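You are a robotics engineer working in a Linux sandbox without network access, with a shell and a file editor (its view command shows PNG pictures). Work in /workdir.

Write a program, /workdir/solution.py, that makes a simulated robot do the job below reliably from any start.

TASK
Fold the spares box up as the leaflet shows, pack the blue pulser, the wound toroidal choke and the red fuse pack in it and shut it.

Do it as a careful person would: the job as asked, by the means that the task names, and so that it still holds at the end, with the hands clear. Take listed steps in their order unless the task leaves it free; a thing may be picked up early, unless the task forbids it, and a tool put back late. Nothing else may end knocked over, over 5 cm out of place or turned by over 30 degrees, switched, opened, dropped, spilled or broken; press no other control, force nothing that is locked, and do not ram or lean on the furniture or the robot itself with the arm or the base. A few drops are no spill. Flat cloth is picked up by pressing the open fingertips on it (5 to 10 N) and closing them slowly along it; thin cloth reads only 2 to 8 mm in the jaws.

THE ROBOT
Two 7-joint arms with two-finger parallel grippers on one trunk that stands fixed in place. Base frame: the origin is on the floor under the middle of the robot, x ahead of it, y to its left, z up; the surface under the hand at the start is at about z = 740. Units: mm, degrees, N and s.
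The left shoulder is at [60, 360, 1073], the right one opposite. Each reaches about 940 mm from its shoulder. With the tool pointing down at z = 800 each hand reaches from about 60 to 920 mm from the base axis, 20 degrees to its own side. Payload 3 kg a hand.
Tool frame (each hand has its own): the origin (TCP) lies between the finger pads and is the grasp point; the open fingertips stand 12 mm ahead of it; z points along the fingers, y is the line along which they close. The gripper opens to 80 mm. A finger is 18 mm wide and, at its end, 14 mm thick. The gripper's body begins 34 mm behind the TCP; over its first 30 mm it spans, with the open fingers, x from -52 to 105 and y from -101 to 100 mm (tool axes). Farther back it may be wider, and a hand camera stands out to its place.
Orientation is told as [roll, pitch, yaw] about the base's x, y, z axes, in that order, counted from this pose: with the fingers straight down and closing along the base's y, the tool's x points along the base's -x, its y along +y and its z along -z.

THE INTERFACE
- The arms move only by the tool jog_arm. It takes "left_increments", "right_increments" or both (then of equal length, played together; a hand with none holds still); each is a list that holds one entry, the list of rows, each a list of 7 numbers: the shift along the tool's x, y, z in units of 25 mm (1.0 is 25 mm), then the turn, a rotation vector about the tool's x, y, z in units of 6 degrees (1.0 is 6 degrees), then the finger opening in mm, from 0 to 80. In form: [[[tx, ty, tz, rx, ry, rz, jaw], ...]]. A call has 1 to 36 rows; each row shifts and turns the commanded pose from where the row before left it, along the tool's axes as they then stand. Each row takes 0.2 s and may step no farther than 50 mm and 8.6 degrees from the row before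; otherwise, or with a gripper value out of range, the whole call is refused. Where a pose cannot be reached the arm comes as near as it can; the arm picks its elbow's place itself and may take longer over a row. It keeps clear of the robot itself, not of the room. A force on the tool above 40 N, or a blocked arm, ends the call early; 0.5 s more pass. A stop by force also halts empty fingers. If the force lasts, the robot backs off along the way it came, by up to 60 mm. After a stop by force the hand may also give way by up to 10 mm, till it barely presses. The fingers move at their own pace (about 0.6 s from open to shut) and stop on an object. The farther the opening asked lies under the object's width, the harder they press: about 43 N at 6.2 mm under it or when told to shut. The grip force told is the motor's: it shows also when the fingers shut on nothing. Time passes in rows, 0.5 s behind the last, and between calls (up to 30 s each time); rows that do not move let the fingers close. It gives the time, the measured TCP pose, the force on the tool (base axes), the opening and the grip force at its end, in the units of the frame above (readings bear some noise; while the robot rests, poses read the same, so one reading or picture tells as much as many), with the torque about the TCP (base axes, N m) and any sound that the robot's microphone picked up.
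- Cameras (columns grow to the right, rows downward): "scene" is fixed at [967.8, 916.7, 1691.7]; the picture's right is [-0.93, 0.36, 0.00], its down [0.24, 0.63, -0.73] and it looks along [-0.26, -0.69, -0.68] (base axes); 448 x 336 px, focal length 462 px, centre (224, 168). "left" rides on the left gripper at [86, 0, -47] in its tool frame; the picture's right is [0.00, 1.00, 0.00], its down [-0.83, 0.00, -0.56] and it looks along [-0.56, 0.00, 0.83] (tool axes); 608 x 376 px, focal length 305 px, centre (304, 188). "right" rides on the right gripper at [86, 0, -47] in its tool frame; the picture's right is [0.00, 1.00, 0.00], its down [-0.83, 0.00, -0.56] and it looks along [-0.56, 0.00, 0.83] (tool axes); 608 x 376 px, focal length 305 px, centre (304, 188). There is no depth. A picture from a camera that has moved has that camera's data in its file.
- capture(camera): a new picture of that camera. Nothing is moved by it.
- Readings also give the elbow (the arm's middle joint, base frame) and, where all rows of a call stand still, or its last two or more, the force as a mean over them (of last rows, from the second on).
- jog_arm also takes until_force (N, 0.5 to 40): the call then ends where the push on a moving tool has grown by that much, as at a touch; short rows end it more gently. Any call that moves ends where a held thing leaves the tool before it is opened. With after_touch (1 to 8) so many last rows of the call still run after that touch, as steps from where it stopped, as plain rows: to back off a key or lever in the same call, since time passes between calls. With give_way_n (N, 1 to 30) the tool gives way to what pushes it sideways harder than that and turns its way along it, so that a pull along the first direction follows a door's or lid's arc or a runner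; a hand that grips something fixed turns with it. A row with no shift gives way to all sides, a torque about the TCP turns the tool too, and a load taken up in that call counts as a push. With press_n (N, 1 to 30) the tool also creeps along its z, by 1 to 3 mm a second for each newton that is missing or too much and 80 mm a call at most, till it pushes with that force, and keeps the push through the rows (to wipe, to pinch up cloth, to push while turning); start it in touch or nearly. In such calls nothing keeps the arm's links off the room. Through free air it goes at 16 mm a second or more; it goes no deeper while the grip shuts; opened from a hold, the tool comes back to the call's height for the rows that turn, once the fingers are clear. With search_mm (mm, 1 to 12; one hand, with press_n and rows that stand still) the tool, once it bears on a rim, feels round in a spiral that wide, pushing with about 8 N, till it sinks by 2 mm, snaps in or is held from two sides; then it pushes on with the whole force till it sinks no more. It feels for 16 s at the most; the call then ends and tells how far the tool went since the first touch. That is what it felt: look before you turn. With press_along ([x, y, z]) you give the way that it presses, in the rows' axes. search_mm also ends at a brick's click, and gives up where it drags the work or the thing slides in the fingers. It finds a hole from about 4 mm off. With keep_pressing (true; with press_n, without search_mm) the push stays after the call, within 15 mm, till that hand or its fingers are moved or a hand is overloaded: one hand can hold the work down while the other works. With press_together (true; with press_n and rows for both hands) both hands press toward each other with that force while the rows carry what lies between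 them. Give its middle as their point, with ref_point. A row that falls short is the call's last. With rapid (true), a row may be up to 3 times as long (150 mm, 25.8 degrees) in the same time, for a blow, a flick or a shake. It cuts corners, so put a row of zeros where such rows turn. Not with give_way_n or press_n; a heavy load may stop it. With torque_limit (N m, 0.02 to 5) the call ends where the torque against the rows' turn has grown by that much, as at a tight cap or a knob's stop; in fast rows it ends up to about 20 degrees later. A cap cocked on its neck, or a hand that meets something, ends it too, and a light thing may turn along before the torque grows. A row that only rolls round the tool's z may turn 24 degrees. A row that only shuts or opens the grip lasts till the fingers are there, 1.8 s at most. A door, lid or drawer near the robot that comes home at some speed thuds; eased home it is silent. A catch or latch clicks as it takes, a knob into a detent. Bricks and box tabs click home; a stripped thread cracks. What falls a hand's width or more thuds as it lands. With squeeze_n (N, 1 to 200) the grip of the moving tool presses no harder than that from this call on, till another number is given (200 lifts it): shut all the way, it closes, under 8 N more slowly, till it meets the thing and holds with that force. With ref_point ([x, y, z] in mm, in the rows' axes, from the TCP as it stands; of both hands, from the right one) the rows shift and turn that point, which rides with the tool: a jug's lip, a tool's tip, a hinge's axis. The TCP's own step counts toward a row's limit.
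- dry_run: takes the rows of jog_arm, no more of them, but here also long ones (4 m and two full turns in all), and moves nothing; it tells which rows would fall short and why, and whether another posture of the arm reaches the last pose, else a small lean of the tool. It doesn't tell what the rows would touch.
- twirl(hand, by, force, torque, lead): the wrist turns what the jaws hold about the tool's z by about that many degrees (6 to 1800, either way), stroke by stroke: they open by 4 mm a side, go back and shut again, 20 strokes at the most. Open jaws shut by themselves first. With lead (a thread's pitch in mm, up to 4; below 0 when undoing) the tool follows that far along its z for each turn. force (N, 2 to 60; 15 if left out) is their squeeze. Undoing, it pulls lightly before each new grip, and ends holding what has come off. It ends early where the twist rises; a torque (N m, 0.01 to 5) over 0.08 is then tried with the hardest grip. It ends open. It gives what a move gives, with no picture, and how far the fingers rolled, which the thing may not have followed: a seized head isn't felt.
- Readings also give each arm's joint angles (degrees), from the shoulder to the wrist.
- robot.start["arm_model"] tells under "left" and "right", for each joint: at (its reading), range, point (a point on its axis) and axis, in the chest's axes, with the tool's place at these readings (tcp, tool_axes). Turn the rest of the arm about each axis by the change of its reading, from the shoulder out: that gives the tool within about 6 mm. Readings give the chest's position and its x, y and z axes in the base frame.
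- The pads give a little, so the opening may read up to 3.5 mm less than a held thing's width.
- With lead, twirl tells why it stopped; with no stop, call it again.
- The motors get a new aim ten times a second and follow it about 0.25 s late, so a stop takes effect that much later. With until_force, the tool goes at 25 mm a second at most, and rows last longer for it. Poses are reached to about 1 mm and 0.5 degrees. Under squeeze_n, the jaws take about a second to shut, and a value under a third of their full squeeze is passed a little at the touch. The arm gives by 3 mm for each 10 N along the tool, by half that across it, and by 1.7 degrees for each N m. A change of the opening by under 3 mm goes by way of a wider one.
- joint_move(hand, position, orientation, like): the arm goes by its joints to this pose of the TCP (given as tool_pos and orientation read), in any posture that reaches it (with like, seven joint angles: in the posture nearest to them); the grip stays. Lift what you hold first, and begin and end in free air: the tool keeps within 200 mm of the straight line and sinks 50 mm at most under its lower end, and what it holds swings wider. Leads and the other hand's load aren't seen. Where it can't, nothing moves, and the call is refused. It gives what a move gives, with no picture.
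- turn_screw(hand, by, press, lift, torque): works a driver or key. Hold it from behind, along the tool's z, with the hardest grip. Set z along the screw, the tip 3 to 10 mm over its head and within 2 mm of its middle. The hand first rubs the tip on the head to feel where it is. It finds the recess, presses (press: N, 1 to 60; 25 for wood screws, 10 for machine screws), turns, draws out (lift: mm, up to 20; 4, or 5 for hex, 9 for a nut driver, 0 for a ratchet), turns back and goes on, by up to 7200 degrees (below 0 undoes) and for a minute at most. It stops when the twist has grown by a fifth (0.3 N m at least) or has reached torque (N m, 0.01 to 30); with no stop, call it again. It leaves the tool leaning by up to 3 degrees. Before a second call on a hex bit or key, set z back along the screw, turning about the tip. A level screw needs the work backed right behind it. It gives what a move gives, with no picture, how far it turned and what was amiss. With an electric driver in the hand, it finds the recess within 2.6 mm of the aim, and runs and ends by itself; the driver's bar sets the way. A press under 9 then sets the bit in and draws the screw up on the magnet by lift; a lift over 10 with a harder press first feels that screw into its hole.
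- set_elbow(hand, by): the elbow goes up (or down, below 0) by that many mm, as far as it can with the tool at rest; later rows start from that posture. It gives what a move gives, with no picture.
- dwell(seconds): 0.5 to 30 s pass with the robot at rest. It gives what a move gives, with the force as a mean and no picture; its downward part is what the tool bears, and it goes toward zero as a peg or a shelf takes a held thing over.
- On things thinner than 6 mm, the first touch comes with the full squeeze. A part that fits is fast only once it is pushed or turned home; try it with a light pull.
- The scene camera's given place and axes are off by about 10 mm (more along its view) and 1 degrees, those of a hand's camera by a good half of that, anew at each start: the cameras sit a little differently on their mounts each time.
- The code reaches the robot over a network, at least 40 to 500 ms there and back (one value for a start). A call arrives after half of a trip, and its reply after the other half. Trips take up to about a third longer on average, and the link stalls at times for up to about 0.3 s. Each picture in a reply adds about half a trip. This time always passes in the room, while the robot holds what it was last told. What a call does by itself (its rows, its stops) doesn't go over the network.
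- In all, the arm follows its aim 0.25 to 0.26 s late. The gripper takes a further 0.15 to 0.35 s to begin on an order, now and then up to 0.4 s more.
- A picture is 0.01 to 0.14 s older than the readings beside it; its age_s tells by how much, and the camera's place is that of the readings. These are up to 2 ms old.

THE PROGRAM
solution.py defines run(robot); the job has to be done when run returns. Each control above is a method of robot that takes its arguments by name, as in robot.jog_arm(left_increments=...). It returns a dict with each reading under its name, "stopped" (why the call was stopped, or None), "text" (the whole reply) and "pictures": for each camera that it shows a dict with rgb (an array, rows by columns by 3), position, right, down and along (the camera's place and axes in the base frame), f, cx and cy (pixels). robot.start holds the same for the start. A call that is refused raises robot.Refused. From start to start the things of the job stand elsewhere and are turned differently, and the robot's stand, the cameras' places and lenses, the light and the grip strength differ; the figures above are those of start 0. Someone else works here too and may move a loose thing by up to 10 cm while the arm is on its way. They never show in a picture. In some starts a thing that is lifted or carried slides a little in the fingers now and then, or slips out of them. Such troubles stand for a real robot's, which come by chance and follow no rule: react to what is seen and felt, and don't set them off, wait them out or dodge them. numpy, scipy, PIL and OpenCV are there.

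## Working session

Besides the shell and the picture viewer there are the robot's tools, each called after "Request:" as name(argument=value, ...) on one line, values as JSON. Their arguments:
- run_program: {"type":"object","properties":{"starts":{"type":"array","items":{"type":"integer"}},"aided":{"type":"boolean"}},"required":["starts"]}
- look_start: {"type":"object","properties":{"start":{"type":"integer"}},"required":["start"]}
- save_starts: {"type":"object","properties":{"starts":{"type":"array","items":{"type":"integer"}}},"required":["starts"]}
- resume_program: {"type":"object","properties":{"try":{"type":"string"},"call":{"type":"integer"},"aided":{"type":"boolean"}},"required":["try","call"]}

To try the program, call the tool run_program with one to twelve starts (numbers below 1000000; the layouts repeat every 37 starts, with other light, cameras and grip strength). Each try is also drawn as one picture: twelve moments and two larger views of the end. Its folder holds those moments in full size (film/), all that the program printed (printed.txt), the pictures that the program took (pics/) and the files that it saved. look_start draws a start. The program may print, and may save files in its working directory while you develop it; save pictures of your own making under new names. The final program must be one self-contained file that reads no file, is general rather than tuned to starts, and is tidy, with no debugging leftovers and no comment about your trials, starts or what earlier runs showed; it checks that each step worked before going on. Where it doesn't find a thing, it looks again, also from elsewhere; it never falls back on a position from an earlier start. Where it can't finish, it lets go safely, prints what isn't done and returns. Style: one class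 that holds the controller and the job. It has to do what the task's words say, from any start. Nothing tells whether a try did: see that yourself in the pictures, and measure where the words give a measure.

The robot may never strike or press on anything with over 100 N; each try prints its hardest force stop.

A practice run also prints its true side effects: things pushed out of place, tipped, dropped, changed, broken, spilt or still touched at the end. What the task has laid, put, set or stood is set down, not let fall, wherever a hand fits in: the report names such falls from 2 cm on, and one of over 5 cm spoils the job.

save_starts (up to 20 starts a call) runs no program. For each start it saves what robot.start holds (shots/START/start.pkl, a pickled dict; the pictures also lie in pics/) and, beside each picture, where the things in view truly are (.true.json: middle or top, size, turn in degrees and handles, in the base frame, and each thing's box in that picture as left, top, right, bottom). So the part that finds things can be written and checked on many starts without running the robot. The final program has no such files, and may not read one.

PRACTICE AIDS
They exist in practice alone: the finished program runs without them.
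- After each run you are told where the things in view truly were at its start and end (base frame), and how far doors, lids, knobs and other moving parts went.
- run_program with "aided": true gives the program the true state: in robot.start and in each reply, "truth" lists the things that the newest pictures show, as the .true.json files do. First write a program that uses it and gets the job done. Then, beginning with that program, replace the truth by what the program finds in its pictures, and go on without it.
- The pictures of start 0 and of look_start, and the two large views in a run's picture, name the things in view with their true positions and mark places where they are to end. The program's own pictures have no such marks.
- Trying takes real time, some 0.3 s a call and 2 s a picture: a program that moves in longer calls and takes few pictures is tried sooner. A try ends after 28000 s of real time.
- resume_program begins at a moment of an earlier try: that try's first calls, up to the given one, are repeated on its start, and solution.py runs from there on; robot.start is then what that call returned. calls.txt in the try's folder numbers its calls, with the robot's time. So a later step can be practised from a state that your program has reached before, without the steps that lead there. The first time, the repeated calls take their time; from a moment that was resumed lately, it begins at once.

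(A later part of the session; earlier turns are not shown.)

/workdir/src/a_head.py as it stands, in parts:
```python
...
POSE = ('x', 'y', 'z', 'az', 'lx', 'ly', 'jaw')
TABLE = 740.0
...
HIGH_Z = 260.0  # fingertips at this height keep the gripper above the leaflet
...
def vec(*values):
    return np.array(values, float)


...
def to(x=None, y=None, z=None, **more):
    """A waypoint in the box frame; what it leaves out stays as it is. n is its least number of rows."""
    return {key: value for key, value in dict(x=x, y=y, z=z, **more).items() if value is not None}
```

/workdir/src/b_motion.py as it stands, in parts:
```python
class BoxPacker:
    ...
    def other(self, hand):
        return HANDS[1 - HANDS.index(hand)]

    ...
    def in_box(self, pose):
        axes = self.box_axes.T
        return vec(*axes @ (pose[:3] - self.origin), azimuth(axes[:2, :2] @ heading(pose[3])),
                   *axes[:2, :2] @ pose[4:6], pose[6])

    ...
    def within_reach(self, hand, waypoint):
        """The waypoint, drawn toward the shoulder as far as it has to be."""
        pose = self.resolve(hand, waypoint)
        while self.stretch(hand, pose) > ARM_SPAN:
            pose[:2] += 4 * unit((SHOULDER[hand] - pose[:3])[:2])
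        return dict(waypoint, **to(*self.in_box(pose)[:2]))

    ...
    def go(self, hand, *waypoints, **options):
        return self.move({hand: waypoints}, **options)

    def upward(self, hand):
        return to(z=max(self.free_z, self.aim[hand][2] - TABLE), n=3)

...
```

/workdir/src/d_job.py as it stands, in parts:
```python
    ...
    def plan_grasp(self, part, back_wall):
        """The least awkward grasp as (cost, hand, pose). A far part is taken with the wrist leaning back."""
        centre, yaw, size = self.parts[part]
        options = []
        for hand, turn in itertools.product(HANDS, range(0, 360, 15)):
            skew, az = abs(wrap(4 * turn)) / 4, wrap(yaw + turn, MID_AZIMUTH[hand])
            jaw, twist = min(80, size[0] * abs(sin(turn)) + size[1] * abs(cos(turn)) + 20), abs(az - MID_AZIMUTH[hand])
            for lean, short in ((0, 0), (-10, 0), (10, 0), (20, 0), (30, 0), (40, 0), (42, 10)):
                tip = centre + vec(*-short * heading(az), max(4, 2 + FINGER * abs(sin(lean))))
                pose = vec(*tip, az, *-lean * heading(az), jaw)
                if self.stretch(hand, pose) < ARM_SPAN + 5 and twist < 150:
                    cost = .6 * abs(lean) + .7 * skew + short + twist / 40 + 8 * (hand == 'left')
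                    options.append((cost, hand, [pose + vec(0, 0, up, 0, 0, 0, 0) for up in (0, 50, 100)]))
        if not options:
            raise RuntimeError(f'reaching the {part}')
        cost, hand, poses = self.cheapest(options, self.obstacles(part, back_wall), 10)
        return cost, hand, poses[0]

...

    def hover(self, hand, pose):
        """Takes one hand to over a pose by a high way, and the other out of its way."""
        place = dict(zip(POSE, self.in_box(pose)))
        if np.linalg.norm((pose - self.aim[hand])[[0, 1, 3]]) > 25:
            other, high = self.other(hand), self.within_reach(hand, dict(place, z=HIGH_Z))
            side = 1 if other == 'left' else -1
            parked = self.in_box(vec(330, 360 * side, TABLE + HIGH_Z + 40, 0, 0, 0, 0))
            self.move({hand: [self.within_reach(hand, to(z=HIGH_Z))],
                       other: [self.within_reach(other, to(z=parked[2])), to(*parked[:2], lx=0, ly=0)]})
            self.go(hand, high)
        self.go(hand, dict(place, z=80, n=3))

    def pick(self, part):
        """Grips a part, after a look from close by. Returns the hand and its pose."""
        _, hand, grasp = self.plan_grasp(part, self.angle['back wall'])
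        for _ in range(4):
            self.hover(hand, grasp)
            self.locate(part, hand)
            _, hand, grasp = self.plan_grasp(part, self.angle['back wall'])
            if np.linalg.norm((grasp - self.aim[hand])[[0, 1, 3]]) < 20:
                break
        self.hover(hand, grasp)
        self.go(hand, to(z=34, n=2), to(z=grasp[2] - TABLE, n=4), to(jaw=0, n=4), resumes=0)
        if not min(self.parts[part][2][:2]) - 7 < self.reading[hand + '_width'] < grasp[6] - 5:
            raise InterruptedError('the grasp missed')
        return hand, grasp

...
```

Request:
resume_program(try="062_start6", call=144, aided=true)

```text
start 6: the program ran to its end; ended at 353 s after 12 calls; force stops 0; side effects: none; picture: runs/066_start6/film.png
truly, at the start (base frame, mm): spares box middle [543.0, 48.0, 741.0], turned -58.0 degrees; blue pulser middle [872.0, 63.0, 750.0], turned 59.0 degrees; spares box inside top [545.0, 49.0, 743.0], turned -58.0 degrees; wound toroidal choke middle [612.0, -147.0, 750.0], turned -180.0 degrees; red fuse pack middle [770.0, -56.0, 750.0], turned -134.0 degrees; spares box right front ear middle [509.0, -97.0, 741.0], turned to -0.0 degrees (shut 90.0, open 0.0); spares box left side middle [488.0, 138.0, 741.0], turned to 0.0 degrees (shut 90.0, open 0.0); spares box left back ear middle [575.0, 192.0, 741.0], turned to 0.0 degrees (shut 90.0, open 0.0); spares box right side middle [599.0, -42.0, 741.0], turned to 0.0 degrees (shut 90.0, open 0.0); spares box wall top middle [432.0, -21.0, 741.0], turned to -0.0 degrees (shut 90.0, open 0.0); spares box inner wall middle [409.0, -35.0, 741.0], turned to 0.0 degrees (shut 90.0, open 0.0); spares box front wall middle [455.0, -6.0, 741.0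], turned to -0.0 degrees (shut 90.0, open 0.0); spares box left front ear middle [399.0, 83.0, 741.0], turned to -0.0 degrees (shut 90.0, open 0.0); spares box left lid wing middle [667.0, 236.0, 741.0], turned to 0.0 degrees (shut 90.0, open 0.0); spares box back wall middle [631.0, 102.0, 741.0], turned to -0.0 degrees (shut 90.0, open 0.0); spares box right back ear middle [686.0, 12.0, 741.0], turned to 0.0 degrees (shut 90.0, open 0.0)
truly, at the end (base frame, mm): spares box middle [512.0, 20.0, 742.0], turned -58.0 degrees; blue pulser middle [872.0, 63.0, 750.0], turned 59.0 degrees; spares box inside top [514.0, 21.0, 743.0], turned -58.0 degrees; wound toroidal choke middle [612.0, -147.0, 750.0], turned -180.0 degrees; red fuse pack middle [770.0, -56.0, 750.0], turned -134.0 degrees; spares box lid flap middle [752.0, 171.0, 759.0], turned to 66.1 degrees (shut 90.0, open 0.0); spares box left lid wing middle [645.0, 192.0, 760.0], turned to 95.2 degrees (shut 90.0, open 0.0); spares box right lid wing middle [726.0, 64.0, 760.0], turned to 91.6 degrees (shut 90.0, open 0.0); spares box right back ear middle [607.0, 15.0, 766.0], turned to 85.4 degrees (shut 90.0, open 0.0); spares box lid middle [682.0, 127.0, 741.0], turned to 0.1 degrees (shut 90.0, open 0.0); spares box left back ear middle [549.0, 108.0, 766.0], turned to 84.7 degrees (shut 90.0, open 0.0); spares box back wall middle [600.0, 75.0, 742.0], turned to -0.1 degrees (shut 90.0, open 0.0); small toroid middle [832.0, 401.0, 757.0], turned -135.0 degrees; spares box right side middle [556.0, -50.0, 766.0], turned to 88.8 degrees (shut 90.0, open 0.0); spares box left side middle [468.0, 89.0, 766.0], turned to 88.8 degrees (shut 90.0, open 0.0); spares box wall top middle [448.0, -21.0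, 790.0], turned to 77.8 degrees (shut 90.0, open 0.0)
truly, parts that move: spares box right front ear turns from 90 (shut) to 0 (open) degrees: -0 at the start, -0 to -0 on the way, -0 at the end; spares box left side turns from 90 (shut) to 0 (open) degrees: 0 at the start, 0 to 88.8 on the way, 88.8 at the end; spares box left back ear turns from 90 (shut) to 0 (open) degrees: 0 at the start, 0 to 84.7 on the way, 84.7 at the end; spares box right side turns from 90 (shut) to 0 (open) degrees: 0 at the start, 0 to 88.8 on the way, 88.8 at the end; spares box wall top turns from 90 (shut) to 0 (open) degrees: -0 at the start, -0 to 77.8 on the way, 77.8 at the end; spares box inner wall turns from 90 (shut) to 0 (open) degrees: 0 at the start, 0 to 101.2 on the way, 101.2 at the end; spares box front wall turns from 90 (shut) to 0 (open) degrees: -0 at the start, -0 to -0 on the way, -0 at the end; spares box left front ear turns from 90 (shut) to 0 (open) degrees: -0 at the start, -0 to -0 on the way, -0 at the end
```

```bash
cd /workdir && dev/L | grep -v -E 'hover.*\| *$'
```

```text
#148 hover t344 A[-16.6 324.7 258.1] F[0 0 -1] w0 B[18.7 169.1 288.4] F[0 0 0] w60 | box=[0 0]0t0 LS=89 RS=89 LF=90 RF=90 LB=85 RB=85 FW=90 WT=78 IW=101 LW=95 RW=92 FL=66 // right hand out of reach, approached as far as the arm can: row 5 (row 5: the arm would meet the other arm; short by 11.0 mm and 0.0 degrees)
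#149 let_go t347 A[-16.4 324.7 259.1] F[-1 0 0] w16 | 
fetching the blue pulser: a hand could not reach its place
#153 hover t351 A[-16.4 324.7 259.1] F[0 0 0] w16 B[18.7 169.2 288.1] F[0 0 0] w60 | // right hand out of reach, approached as far as the arm can: row 1 (row 1: the arm would meet the other arm; short by 12.0 mm and 0.0 degrees)
fetching the blue pulser: a hand could not reach its place
line 821, in run
 s.robot.capture(camera="scene"); s.survey(); s.pack(); print(s.parts); s.shut_lid(); s.rise(); s.survey(); s.robot.dwell(seconds=20); s.survey(); print(s.true_angles())
 ~~~~~~^^
 File "solution.py", line 719, in pack
 self.step(f'fetching the {part}', lambda: not self.barred_by_lid(part), lambda: self.fetch(part))
 ~~~~~~~~~^^^^^^^^^^^^^^^^^^^^^^^^^^^^^^^^^^^^^^^^^^^^^^^^^^^^^^^^^^^^^^^^^^^^^^^^^^^^^^^^^^^^^^^^
 File "solution.py", line 348, in step
 raise RuntimeError(what)
RuntimeError: fetching the blue pulser
```

```bash
cd /workdir && python3 - <<'E'
s=open('src/d_job.py').read()
a=s.index("    def hover(self"); b=s.index("    def pick(self")
s=s[:a]+'''    def park(self, hand):
        """Takes a hand back toward the robot, then up and out to its own side."""
        side = 1 if hand == 'left' else -1
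        back, out = (self.in_box(vec(x, y, TABLE, 0, 0, 0, 0))[:2] for x, y in ((310, 120 + 240 * side), (310, 360 * side)))
        if np.linalg.norm(self.in_box(self.aim[hand])[:2] - out) > 30:
            self.go(hand, self.upward(hand), to(*back, lx=0, ly=0), to(z=HIGH_Z + 40), to(*out))

    def hover(self, hand, pose):
        """Takes one hand to over a pose by a high way, with the other out of its way."""
        place = dict(zip(POSE, self.in_box(pose)))
        way = [dict(place, z=80, n=3)]
        if np.linalg.norm((pose - self.aim[hand])[[0, 1, 3]]) > 25:
            self.park(self.other(hand))
            way = [self.within_reach(hand, to(z=HIGH_Z)), self.within_reach(hand, dict(place, z=HIGH_Z))] + way
        self.go(hand, *way)

'''+s[b:]
s=s.replace("+ twist / 40 + 8 * (hand == 'left')","+ twist / 40\n                    cost += (hand == 'left') * (8 + max(0, -centre[1]) / 5)")
open('src/d_job.py','w').write(s)
E
dev/mk 's.robot.capture(camera="scene"); s.survey(); s.pack(); print(s.parts); s.shut_lid(); s.rise(); s.survey(); s.robot.dwell(seconds=20); s.survey(); print(s.true_angles())' Aided 062 144
```

```text
(no output)
```

Request:
resume_program(try="062_start6", call=144, aided=true)

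```text
start 6: the program ran to its end; ended at 546 s after 90 calls; force stops 0; side effects: none; picture: runs/067_start6/film.png
truly, at the start (base frame, mm): spares box middle [543.0, 48.0, 741.0], turned -58.0 degrees; blue pulser middle [872.0, 63.0, 750.0], turned 59.0 degrees; spares box inside top [545.0, 49.0, 743.0], turned -58.0 degrees; wound toroidal choke middle [612.0, -147.0, 750.0], turned -180.0 degrees; red fuse pack middle [770.0, -56.0, 750.0], turned -134.0 degrees; spares box right front ear middle [509.0, -97.0, 741.0], turned to -0.0 degrees (shut 90.0, open 0.0); spares box left side middle [488.0, 138.0, 741.0], turned to 0.0 degrees (shut 90.0, open 0.0); spares box left back ear middle [575.0, 192.0, 741.0], turned to 0.0 degrees (shut 90.0, open 0.0); spares box right side middle [599.0, -42.0, 741.0], turned to 0.0 degrees (shut 90.0, open 0.0); spares box wall top middle [432.0, -21.0, 741.0], turned to -0.0 degrees (shut 90.0, open 0.0); spares box inner wall middle [409.0, -35.0, 741.0], turned to 0.0 degrees (shut 90.0, open 0.0); spares box front wall middle [455.0, -6.0, 741.0], turned to -0.0 degrees (shut 90.0, open 0.0); spares box left front ear middle [399.0, 83.0, 741.0], turned to -0.0 degrees (shut 90.0, open 0.0); spares box left lid wing middle [667.0, 236.0, 741.0], turned to 0.0 degrees (shut 90.0, open 0.0); spares box back wall middle [631.0, 102.0, 741.0], turned to -0.0 degrees (shut 90.0, open 0.0); spares box right back ear middle [686.0, 12.0, 741.0], turned to 0.0 degrees (shut 90.0, open 0.0)
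truly, at the end (base frame, mm): spares box middle [511.0, 17.0, 741.0], turned -57.0 degrees; spares box lid middle [515.0, 20.0, 788.0], turned to 91.5 degrees (shut 90.0, open 0.0); spares box wall top middle [447.0, -24.0, 790.0], turned to 77.3 degrees (shut 90.0, open 0.0); spares box lid flap middle [453.0, -20.0, 767.0], turned to 88.6 degrees (shut 90.0, open 0.0); spares box inner wall middle [450.0, -22.0, 767.0], turned to 101.6 degrees (shut 90.0, open 0.0); spares box left lid wing middle [472.0, 82.0, 770.0], turned to 95.2 degrees (shut 90.0, open 0.0); spares box front wall middle [444.0, -26.0, 766.0], turned to 89.6 degrees (shut 90.0, open 0.0); spares box left side middle [467.0, 86.0, 766.0], turned to 89.3 degrees (shut 90.0, open 0.0); spares box right lid wing middle [554.0, -46.0, 770.0], turned to 91.6 degrees (shut 90.0, open 0.0); spares box right side middle [555.0, -52.0, 766.0], turned to 89.6 degrees (shut 90.0, open 0.0); spares box back wall middle [578.0, 60.0, 766.0], turned to 89.6 degrees (shut 90.0, open 0.0)
truly, parts that move: spares box right front ear turns from 90 (shut) to 0 (open) degrees: -0 at the start, -0 to 89.6 on the way, 89.6 at the end; spares box left side turns from 90 (shut) to 0 (open) degrees: 0 at the start, 0 to 89.3 on the way, 89.3 at the end; spares box left back ear turns from 90 (shut) to 0 (open) degrees: 0 at the start, 0 to 90 on the way, 89.5 at the end; spares box right side turns from 90 (shut) to 0 (open) degrees: 0 at the start, 0 to 89.6 on the way, 89.6 at the end; spares box wall top turns from 90 (shut) to 0 (open) degrees: -0 at the start, -0 to 77.8 on the way, 77.3 at the end; spares box inner wall turns from 90 (shut) to 0 (open) degrees: 0 at the start, 0 to 101.6 on the way, 101.6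 at the end; spares box front wall turns from 90 (shut) to 0 (open) degrees: -0 at the start, -0 to 89.6 on the way, 89.6 at the end; spares box left front ear turns from 90 (shut) to 0 (open) degrees: -0 at the start, -0 to 89.6 on the way, 89.6 at the end
```

```bash
cd /workdir && dev/L | grep -v -E '(hover|park).*\| *$'
```

```text
#148 park t348 B[215.2 -373.2 299.4] F[0 0 0] w60 | box=[0 0]0t0 LS=89 RS=89 LF=90 RF=90 LB=85 RB=85 FW=90 WT=78 IW=101 LW=95 RW=92 FL=66
#152 pick t358 A[153.5 328.3 5.3] F[0 0 0] w46 | 
#153 transfer t365 A[124.1 59.5 25.3] F[0 0 0] w46 | 
#154 transfer t368 A[124.2 60.4 3.4] F[-1 0 3] w46 | 
#155 transfer t371 A[123.4 59.7 72.2] F[0 0 0] w56 | 
#161 raise_lid t383 A[-34.7 275.5 13.4] F[1 -2 0] w3 B[82.4 -40. 28.1] F[0 2 0] w3 | FL=90
#162 raise_lid t391 A[-34.5 51.9 206.9] F[1 1 1] w3 | RB=90 BW=89 LID=9 FL=24
#163 raise_lid t396 A[-35. 228. 199.5] F[0 0 0] w70 | box=[1 -1]0t0 RB=86 BW=39 LID=0 FL=57
#164 raise_lid t398 B[82.4 -40.4 27.9] F[0 0 0] w40 | box=[0 0]0t0
#173 pick t416 B[119.2 60.2 4.2] F[1 0 0] w46 | 
#174 transfer t422 B[20.8 -28.4 19.3] F[1 0 0] w46 | 
#175 transfer t424 B[20.4 -27.2 7.2] F[-1 0 3] w46 | 
#176 transfer t426 B[21.2 -28. 74.7] F[0 0 0] w56 | 
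#185 pick t438 B[195.8 -3.6 3.1] F[0 0 0] w41 | 
#186 transfer t442 B[28. 39.8 13.9] F[-1 -1 0] w34 | 
#187 transfer t445 B[27.5 41.3 11.4] F[1 -2 10] w34 | 
#188 transfer t448 B[27.2 39.8 73.5] F[1 0 -1] w50 | 
#197 pick t460 B[203. 177.8 3.3] F[0 1 0] w0 | 
#198 let_go t462 B[203. 177.8 3.3] F[0 -1 0] w16 | 
packing the red fuse pack: the grasp missed
#206 pick t474 B[144.4 193.9 3.6] F[0 -1 3] w57 | 
#207 transfer t482 B[-37.1 11.6 12.1] F[0 0 0] w57 | 
#208 transfer t484 B[-38.3 12.1 6.6] F[-1 -1 5] w57 | 
#209 transfer t487 B[-37.2 12. 72.6] F[0 0 -1] w66 | 
{'blue pulser': (array([502., -11., 740.]), 122.0, (46, 55, 21)), 'wound toroidal choke': (array([563., 19., 740.]), 122.0, (42, 42, 20)), 'red fuse pack': (array([504., 57., 740.]), 47.0, (52, 30, 20))}
#216 shut_lid t499 A[-7.7 251.5 95.4] F[0 0 1] w40 B[9.4 -89.5 24.4] F[0 1 0] w51 | 
#217 shut_lid t502 A[-8.1 88.7 173.6] F[-1 0 0] w40 | BW=86 LID=6
#218 shut_lid t504 A[-7.5 16.5 133.6] F[-1 1 1] w40 | box=[1 -1]0t0 BW=90 LID=39
#219 shut_lid t506 B[8. -143. 70.6] F[-1 0 0] w30 | LB=90
#220 shut_lid t508 A[-8.4 -15.1 89.] F[0 0 1] w40 | box=[0 -2]0t0 LID=67
#221 shut_lid t510 B[8.6 -81.1 58.8] F[0 -4 -5] w30 | box=[1 -2]0t0 FL=81
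#222 shut_lid t512 B[9.1 -74. 57.7] F[0 -5 -8] w30 | LID=65 FL=93
#223 shut_lid t514 A[-7.3 -18.5 72.5] F[0 2 5] w40 B[9. -76.7 58.4] F[0 -2 -2] w30 | box=[3 -2]1t0 LID=79 FL=105
#224 shut_lid t516 B[9.3 -136.6 60.9] F[0 -1 0] w30 | box=[2 -2]1t0 FL=96
#225 shut_lid t520 A[-7.7 -22.6 52.9] F[0 0 2] w40 | LID=91 FL=89
#226 shut_lid t521 A[-8.1 -22.9 74.6] F[0 0 1] w40 | 
{'left side': 89.3, 'right side': 89.6, 'left front ear': 89.6, 'right front ear': 89.6, 'left back ear': 89.5, 'right back ear': 85.7, 'front wall': 89.6, 'wall top': 77.3, 'inner wall': 101.6, 'back wall': 89.6, 'lid': 91.5, 'left wing': 95.2, 'right wing': 91.6, 'flap': 88.6}
```

```bash
cd /workdir && wc -l src/*.py dev/*.py && cat src/a_head.py
```

```text
   126 src/a_head.py
   191 src/b_motion.py
    16 src/c_vision.py
   430 src/d_job.py
     3 src/e_run.py
    58 dev/aid.py
    30 dev/clr.py
    23 dev/e1.py
    16 dev/e10.py
     5 dev/e11.py
     8 dev/e12.py
     2 dev/e13.py
    14 dev/e14.py
    19 dev/e15.py
    28 dev/e2.py
    22 dev/e3.py
    19 dev/e4.py
    21 dev/e5.py
    29 dev/e6.py
    19 dev/e7.py
    33 dev/e8.py
    51 dev/e9.py
    24 dev/kin.py
    14 dev/lay.py
    21 dev/lay2.py
   101 dev/lib.py
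   104 dev/lib2.py
    18 dev/need.py
    84 dev/paper.py
    20 dev/sheet.py
   254 dev/st.py
    14 dev/tools.py
    12 dev/top.py
  1829 total
"""Folds the spares box up, packs the three parts into it and shuts it.

The job is planned in the box frame: its origin lies on the table under the middle of the box's
floor, y points to the lid and z up. The "lid hand" works from the +y and -x sides and the "tray
hand" from the -y and +x sides; x is mirrored where that keeps the arms from crossing.

A hand's pose is [x, y, z, az, lx, ly, jaw]: the point between the fingertips, the azimuth of its
camera, the lean of its wrist toward x and y, and the opening. Units are mm, degrees and N.
"""
import itertools
import re

import cv2
import numpy as np
from scipy.spatial.transform import Rotation

HANDS = ('left', 'right')
POSE = ('x', 'y', 'z', 'az', 'lx', 'ly', 'jaw')
TABLE = 740.0
SHOULDER = {'left': np.array([60., 360, 1073]), 'right': np.array([60., -360, 1073])}
MID_AZIMUTH = {'left': 97., 'right': 263.}  # the middle of each wrist's range
ARM_SPAN = 708.0  # shoulder to wrist, a little short of stretched
HIGH_Z = 260.0  # fingertips at this height keep the gripper above the leaflet
FINGER = 9.0  # half a finger's width
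FINGER_END = 14.0  # a fingertip's thickness
SKIM = 0.9  # height at which a fingertip meets the edge of flat card

# The blank's creases, and the widths of the panels beyond them.
SIDE_X, SIDE_WIDTH = 81.5, 48.3
WING_X, WING_WIDTH = 77.0, 39.5
FLAP_Y, FLAP_WIDTH = 275.2, 39.8
EAR_Y, WALL_Y, TOP_Y, INNER_Y = 75.7, 79.1, 127.2, 133.8
CARD = 3.0

# Each panel's parent, outward azimuth and outline from its crease on. Only the half at +x is given.
HALF_BLANK = {
    'floor': (None, 90, [(SIDE_X, -WALL_Y), (SIDE_X, WALL_Y)]),
    'front wall': ('floor', -90, [(83, -WALL_Y), (83, -TOP_Y)]),
    'wall top': ('front wall', -90, [(78.5, -TOP_Y), (78.5, -INNER_Y)]),
    'inner wall': ('wall top', -90, [(78.5, -INNER_Y), (75.5, -180)]),
    'back wall': ('floor', 90, [(SIDE_X, WALL_Y), (SIDE_X, TOP_Y)]),
    'lid': ('back wall', 90, [(WING_X, TOP_Y), (WING_X, FLAP_Y)]),
    'flap': ('lid', 90, [(72, FLAP_Y), (61, 315)]),
    '{} side': ('floor', 0, [(SIDE_X, -EAR_Y), (129.8, -EAR_Y), (129.8, EAR_Y), (SIDE_X, EAR_Y)]),
    '{} front ear': ('{} side', -90, [(84.7, -EAR_Y), (84.7, -135), (118, -135), (127.8, -116), (127.8, -EAR_Y)]),
    '{} back ear': ('{} side', 90, [(84.7, EAR_Y), (84.7, 131), (118, 131), (127.8, 112), (127.8, EAR_Y)]),
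    '{} wing': ('lid', 0, [(WING_X, 132), (92, 137), (105, 152), (116.5, 174), (116.5, 254), (WING_X, 270)]),
}

# Size of each part, and its place in the box with the camera's azimuth there.
PARTS = {'blue pulser': (46, 55, 21), 'wound toroidal choke': (42, 42, 20), 'red fuse pack': (52, 30, 20)}
PLACES = {'blue pulser': (20, -28, -90), 'wound toroidal choke': (26, 40, -90), 'red fuse pack': (-39, 12, 180)}

# The leaflet's printed face, from the middle of its foot; it leans back toward +y.
LEAFLET = np.array([(-210, 0, 0), (210, 0, 0), (210, 134, 265), (-210, 134, 265)], float)

# The gripper's body, its camera and the wrist: spans in the tool's x and y and in height over the fingertips.
HAND_BOXES = [((-27, 27), (-100, 100), (46, 115)), ((-52, 105), (-25, 25), (52, 100)), ((-52, 52), (-52, 52), (115, 280))]


def vec(*values):
    return np.array(values, float)


def unit(v):
    return v / np.linalg.norm(v)


def cos(degrees):
    return np.cos(np.radians(degrees))


def sin(degrees):
    return np.sin(np.radians(degrees))


def heading(degrees):
    return vec(cos(degrees), sin(degrees))


def azimuth(v):
    return np.degrees(np.arctan2(v[1], v[0]))


def wrap(angle, middle=0.0):
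    return (angle - middle + 180) % 360 - 180 + middle


def rotation(rotvec):
    return cv2.Rodrigues(np.radians(np.asarray(rotvec, float)))[0]


def along_outline(corners, spacing):
    """Points along a closed outline, and the outline's direction at each."""
    points, directions = [], []
    for start, end in zip(corners, np.roll(corners, -1, 0)):
        count = int(np.linalg.norm(end - start) / spacing) + 1
        points += [start + (end - start) * (i + .5) / count for i in range(count)]
        directions += [unit(end - start)] * count
    return np.array(points), np.array(directions)


def rectangle(centre, yaw, size, z):
    corners = np.array([(-1, -1, 0), (1, -1, 0), (1, 1, 0), (-1, 1, 0)]) * size / 2
    return corners @ rotation((0, 0, yaw)).T + (*centre[:2], z)


def whole_blank():
    """Each panel's parent, a point on its crease, the crease's direction and the outline in the card's middle plane."""
    panels = {}
    for name, (parent, az, half) in HALF_BLANK.items():
        for word, side in (('left', -1), ('right', 1)):
            corners = half if '{}' in name else half + [(-x, y) for x, y in half[::-1]]
            outline = np.array([(side * x, y, CARD / 2) for x, y in corners])
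            panels[name.format(word)] = parent and parent.format(word), outline[0], vec(sin(az), -side * cos(az), 0), outline
    return panels


PANELS = whole_blank()


def to(x=None, y=None, z=None, **more):
    """A waypoint in the box frame; what it leaves out stays as it is. n is its least number of rows."""
    return {key: value for key, value in dict(x=x, y=y, z=z, **more).items() if value is not None}
```

```bash
cd /workdir && cat src/b_motion.py src/c_vision.py src/e_run.py
```

```text
class BoxPacker:
    def __init__(self, robot):
        self.robot = robot
        self.reading = robot.start
        self.aim = {hand: self.measured(hand) for hand in HANDS}
        self.origin, self.yaw, self.mirror = vec(0, 0, TABLE), 0.0, 1
        self.lid_hand, self.tray_hand = HANDS
        self.first_origin = self.origin
        self.angle = dict.fromkeys(PANELS, 0.0)
        self.free_z = 130.0
        self.parts, self.leaflet = {}, None

    # ------------------------------------------------------------------ frames

    @property
    def box_axes(self):
        return rotation((0, 0, self.yaw)) * (self.mirror, 1, 1)

    @staticmethod
    def tool_axes(pose):
        return rotation((-pose[5], pose[4], 0)) @ rotation((0, 0, pose[3])) * (1, -1, -1)

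    def other(self, hand):
        return HANDS[1 - HANDS.index(hand)]

    def measured(self, hand):
        axes = Rotation.from_euler('xyz', self.reading[hand + '_orientation'], degrees=True).as_matrix()
        axes = axes * (-1, 1, -1)
        up = -axes[:, 2]
        lean = heading(azimuth(up)) * np.degrees(np.arctan2(np.hypot(*up[:2]), up[2]))
        camera = azimuth(rotation((lean[1], -lean[0], 0)) @ axes[:, 0])
        return vec(*(self.reading[hand + '_tool_pos'] - 12 * up), wrap(camera, MID_AZIMUTH[hand]), *lean,
                   np.clip(self.reading[hand + '_width'], 0, 80))

    def in_box(self, pose):
        axes = self.box_axes.T
        return vec(*axes @ (pose[:3] - self.origin), azimuth(axes[:2, :2] @ heading(pose[3])),
                   *axes[:2, :2] @ pose[4:6], pose[6])

    def in_base(self, hand, pose):
        axes = self.box_axes
        camera = wrap(azimuth(axes[:2, :2] @ heading(pose[3])), MID_AZIMUTH[hand])
        return vec(*(axes @ pose[:3] + self.origin), camera, *axes[:2, :2] @ pose[4:6], pose[6])

    def resolve(self, hand, waypoint, before=None):
        """The pose in the base frame that a waypoint stands for."""
        local = self.in_box(self.aim[hand] if before is None else before)
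        return self.in_base(hand, vec(*(waypoint.get(key, value) for key, value in zip(POSE, local))))

    def place(self, hand):
        return self.in_box(self.measured(hand))

    def force(self, hand):
        return self.box_axes.T @ self.reading[hand + '_force']

    def stretch(self, hand, pose):
        """How far the wrist is from the shoulder in this pose."""
        up = -self.tool_axes(pose)[:, 2]
        gap = SHOULDER[hand] - pose[:3] - 222 * up
        return np.hypot(gap @ up, np.linalg.norm(np.cross(gap, up)) - 88)

    def within_reach(self, hand, waypoint):
        """The waypoint, drawn toward the shoulder as far as it has to be."""
        pose = self.resolve(hand, waypoint)
        while self.stretch(hand, pose) > ARM_SPAN:
            pose[:2] += 4 * unit((SHOULDER[hand] - pose[:3])[:2])
        return dict(waypoint, **to(*self.in_box(pose)[:2]))

    def share_work(self):
        """The lid goes to the hand on the side that it points to."""
        leftward = heading(azimuth(self.origin) + 90)
        self.lid_hand, self.tray_hand = HANDS if heading(self.yaw + 90) @ leftward > 0 else HANDS[::-1]
        self.mirror = -1 if (heading(self.yaw) @ leftward > 0) == (self.lid_hand == 'left') else 1

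    # ------------------------------------------------------------------ motion

    def interpolate(self, hand, waypoints, before=None):
        pose, poses = self.aim[hand] if before is None else before, []
        for waypoint in waypoints:
            goal = self.resolve(hand, waypoint, pose)
            step = goal - pose
            rows = np.ceil(max(np.linalg.norm(step[:3]) / 40, np.linalg.norm(step[3:6]) / 7.5, waypoint.get('n', 1)))
            poses += [vec(*(pose + step * i / rows)[:6], goal[6]) for i in range(1, int(rows) + 1)]
            pose = goal
        return poses

    def increments(self, pose, poses):
        rows = []
        for goal in poses:
            old, new = self.tool_axes(pose), self.tool_axes(goal)
            shift = goal[:3] - pose[:3] - 12 * (new[:, 2] - old[:, 2])
            turn = Rotation.from_matrix(old.T @ new).as_rotvec(degrees=True)
            rows.append(vec(*old.T @ shift / 25, *turn / 6, goal[6]).tolist())
            pose = goal
        return [rows]

    def jog(self, tracks, **options):
        rows = {hand + '_increments': self.increments(self.aim[hand], poses) for hand, poses in tracks.items()}
        self.reading = self.robot.jog_arm(**rows, **options)
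        self.aim.update({hand: poses[-1].copy() for hand, poses in tracks.items()})
        text = self.reading['text']
        for hand in HANDS:
            if self.reading['stopped'] or f'{hand} hand out of reach' in text:
                self.aim[hand][:6] = self.measured(hand)[:6]
        return text

    def move(self, paths, resumes=2, **options):
        """Leads the hands through their waypoints together, going on after a passing jolt. Returns what was told."""
        tracks = {hand: self.interpolate(hand, waypoints) for hand, waypoints in paths.items()}
        told = ''
        while any(tracks.values()):
            rows = max(map(len, tracks.values()))
            tracks = {hand: poses + poses[-1:] * (rows - len(poses)) for hand, poses in tracks.items()}
            before = {hand: self.aim[hand].copy() for hand in HANDS}
            text = self.jog({hand: poses[:36] for hand, poses in tracks.items()}, **options)
            told += text
            if any(float(short) > 4 for short in re.findall(r'short by ([\d.]+) mm', text)):
                raise InterruptedError('a hand could not reach its place')
            if not self.reading['stopped']:
                tracks = {hand: poses[36:] for hand, poses in tracks.items()}
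                continue
            if resumes == 0:
                raise InterruptedError('a hand was stopped')
            resumes -= 1
            row = re.search(r'row (\d+)', self.reading['stopped'])
            done = max(0, (int(row.group(1)) if row else min(rows, 36)) - 2)
            for hand in HANDS:
                rest = ([before[hand]] + tracks[hand])[done:] if hand in tracks else [before[hand]]
                tracks[hand] = [self.aim[hand] + (rest[0] - self.aim[hand]) * i / 4 for i in (1, 2, 3)] + rest
        return told

    def go(self, hand, *waypoints, **options):
        return self.move({hand: waypoints}, **options)

    def upward(self, hand):
        return to(z=max(self.free_z, self.aim[hand][2] - TABLE), n=3)

    def rise(self):
        self.move({hand: [self.upward(hand)] for hand in HANDS})

    def station(self, places):
        """Brings both hands above new places. Where one has to turn, they first make room for each other."""
        places = {hand: dict(place, z=self.free_z) for hand, place in places.items()}
        goals = {hand: self.resolve(hand, places[hand]) for hand in HANDS}
        paths = {hand: [self.upward(hand)] for hand in HANDS}
        steps = [goals[hand] - self.aim[hand] for hand in HANDS]
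        if any(abs(step[3]) > 20 or step[2] < -50 for step in steps):
            rows = int(max(max(abs(step[3]) / 7, np.linalg.norm(step[:3]) / 35) for step in steps)) + 1
            for poses, n in ((self.aim, 4), (goals, rows)):
                local = {hand: self.in_box(poses[hand]) for hand in HANDS}
                apart = unit(vec(-1, 1))
                lack = max(0, 250 - (local[self.lid_hand] - local[self.tray_hand])[:2] @ apart)
                for hand, share in ((self.lid_hand, .5), (self.tray_hand, -.5)):
                    x, y = local[hand][:2] + apart * lack * share
                    via = to(x, y, self.upward(hand)['z'], az=local[hand][3], lx=0, ly=0, n=n)
                    paths[hand].append(self.within_reach(hand, via))
        self.move({hand: paths[hand] + [dict(places[hand], n=4)] for hand in HANDS})
        for hand in HANDS:
            self.aim[hand][:6] += .4 * (self.measured(hand) - self.aim[hand])[:6]
        return places

    def hold_and_reach(self, worker, start, hold, height=CARD, press=20):
        """The worker goes down to its start while the other hand pins the card to the table."""
        holder = self.other(worker)
        self.station({worker: start, holder: hold})
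        rows = int(self.free_z / 35) + 1
        touch = height + FINGER * sin(np.hypot(hold['lx'], hold['ly']))
        self.move({worker: [dict(start, z=start['z'] + 9, n=rows), to(z=start['z'] + 3, n=3), to(z=start['z'], n=4)],
                   holder: [dict(hold, z=touch + 8, n=rows), to(z=touch + 1, n=3), to(z=touch - press / 2.3, n=4)]})
        if self.force(holder)[2] < .8 * press:
            self.bear_on(holder, lambda depth: to(z=touch - depth), vec(0, 0, 1), press / 2.3 + 2.5, press - 1)

    def skim_table(self, hand, dip):
        """Brings the fingertips' lowest corner, dip under their middle, to just above the table top."""
        for _ in range(4):
            z = self.place(hand)[2] - dip
            if z < 1.4 and self.force(hand)[2] < 3:
                return
            self.aim[hand][2] += z - SKIM if z >= 1.4 else -.7
            self.go(hand, to(z=SKIM + dip, n=max(1, int(z * 1.5))))

    def bear_on(self, hand, waypoint_at, away, depth, push):
        """Pushes deeper until the card pushes back along `away`; returns the depth that it took."""
        lack = 0
        for _ in range(3):
            depth += min(2.5, lack / 1.5)
            self.go(hand, dict(waypoint_at(depth), n=4), to(n=2))
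            lack = push - self.force(hand) @ away
            if lack < 2.5:
                break
        return depth

    # ------------------------------------------------------------------ seeing the box

    @staticmethod
    def panel_frames(angles):
        """For each panel, the rotation and shift that take it from the flat blank to its place in the box frame."""
        frames = {None: (np.eye(3), np.zeros(3))}
        for name, (parent, point, axis, _) in PANELS.items():
            turn, (axes, shift) = rotation(axis * angles[name]), frames[parent]
            frames[name] = axes @ turn, axes @ (point - turn @ point) + shift
        return frames

    def corners(self, panel):
        axes, shift = self.panel_frames(self.angle)[panel]
        return PANELS[panel][3] @ axes.T + shift


def run(robot):
    BoxPacker(robot).run()
```

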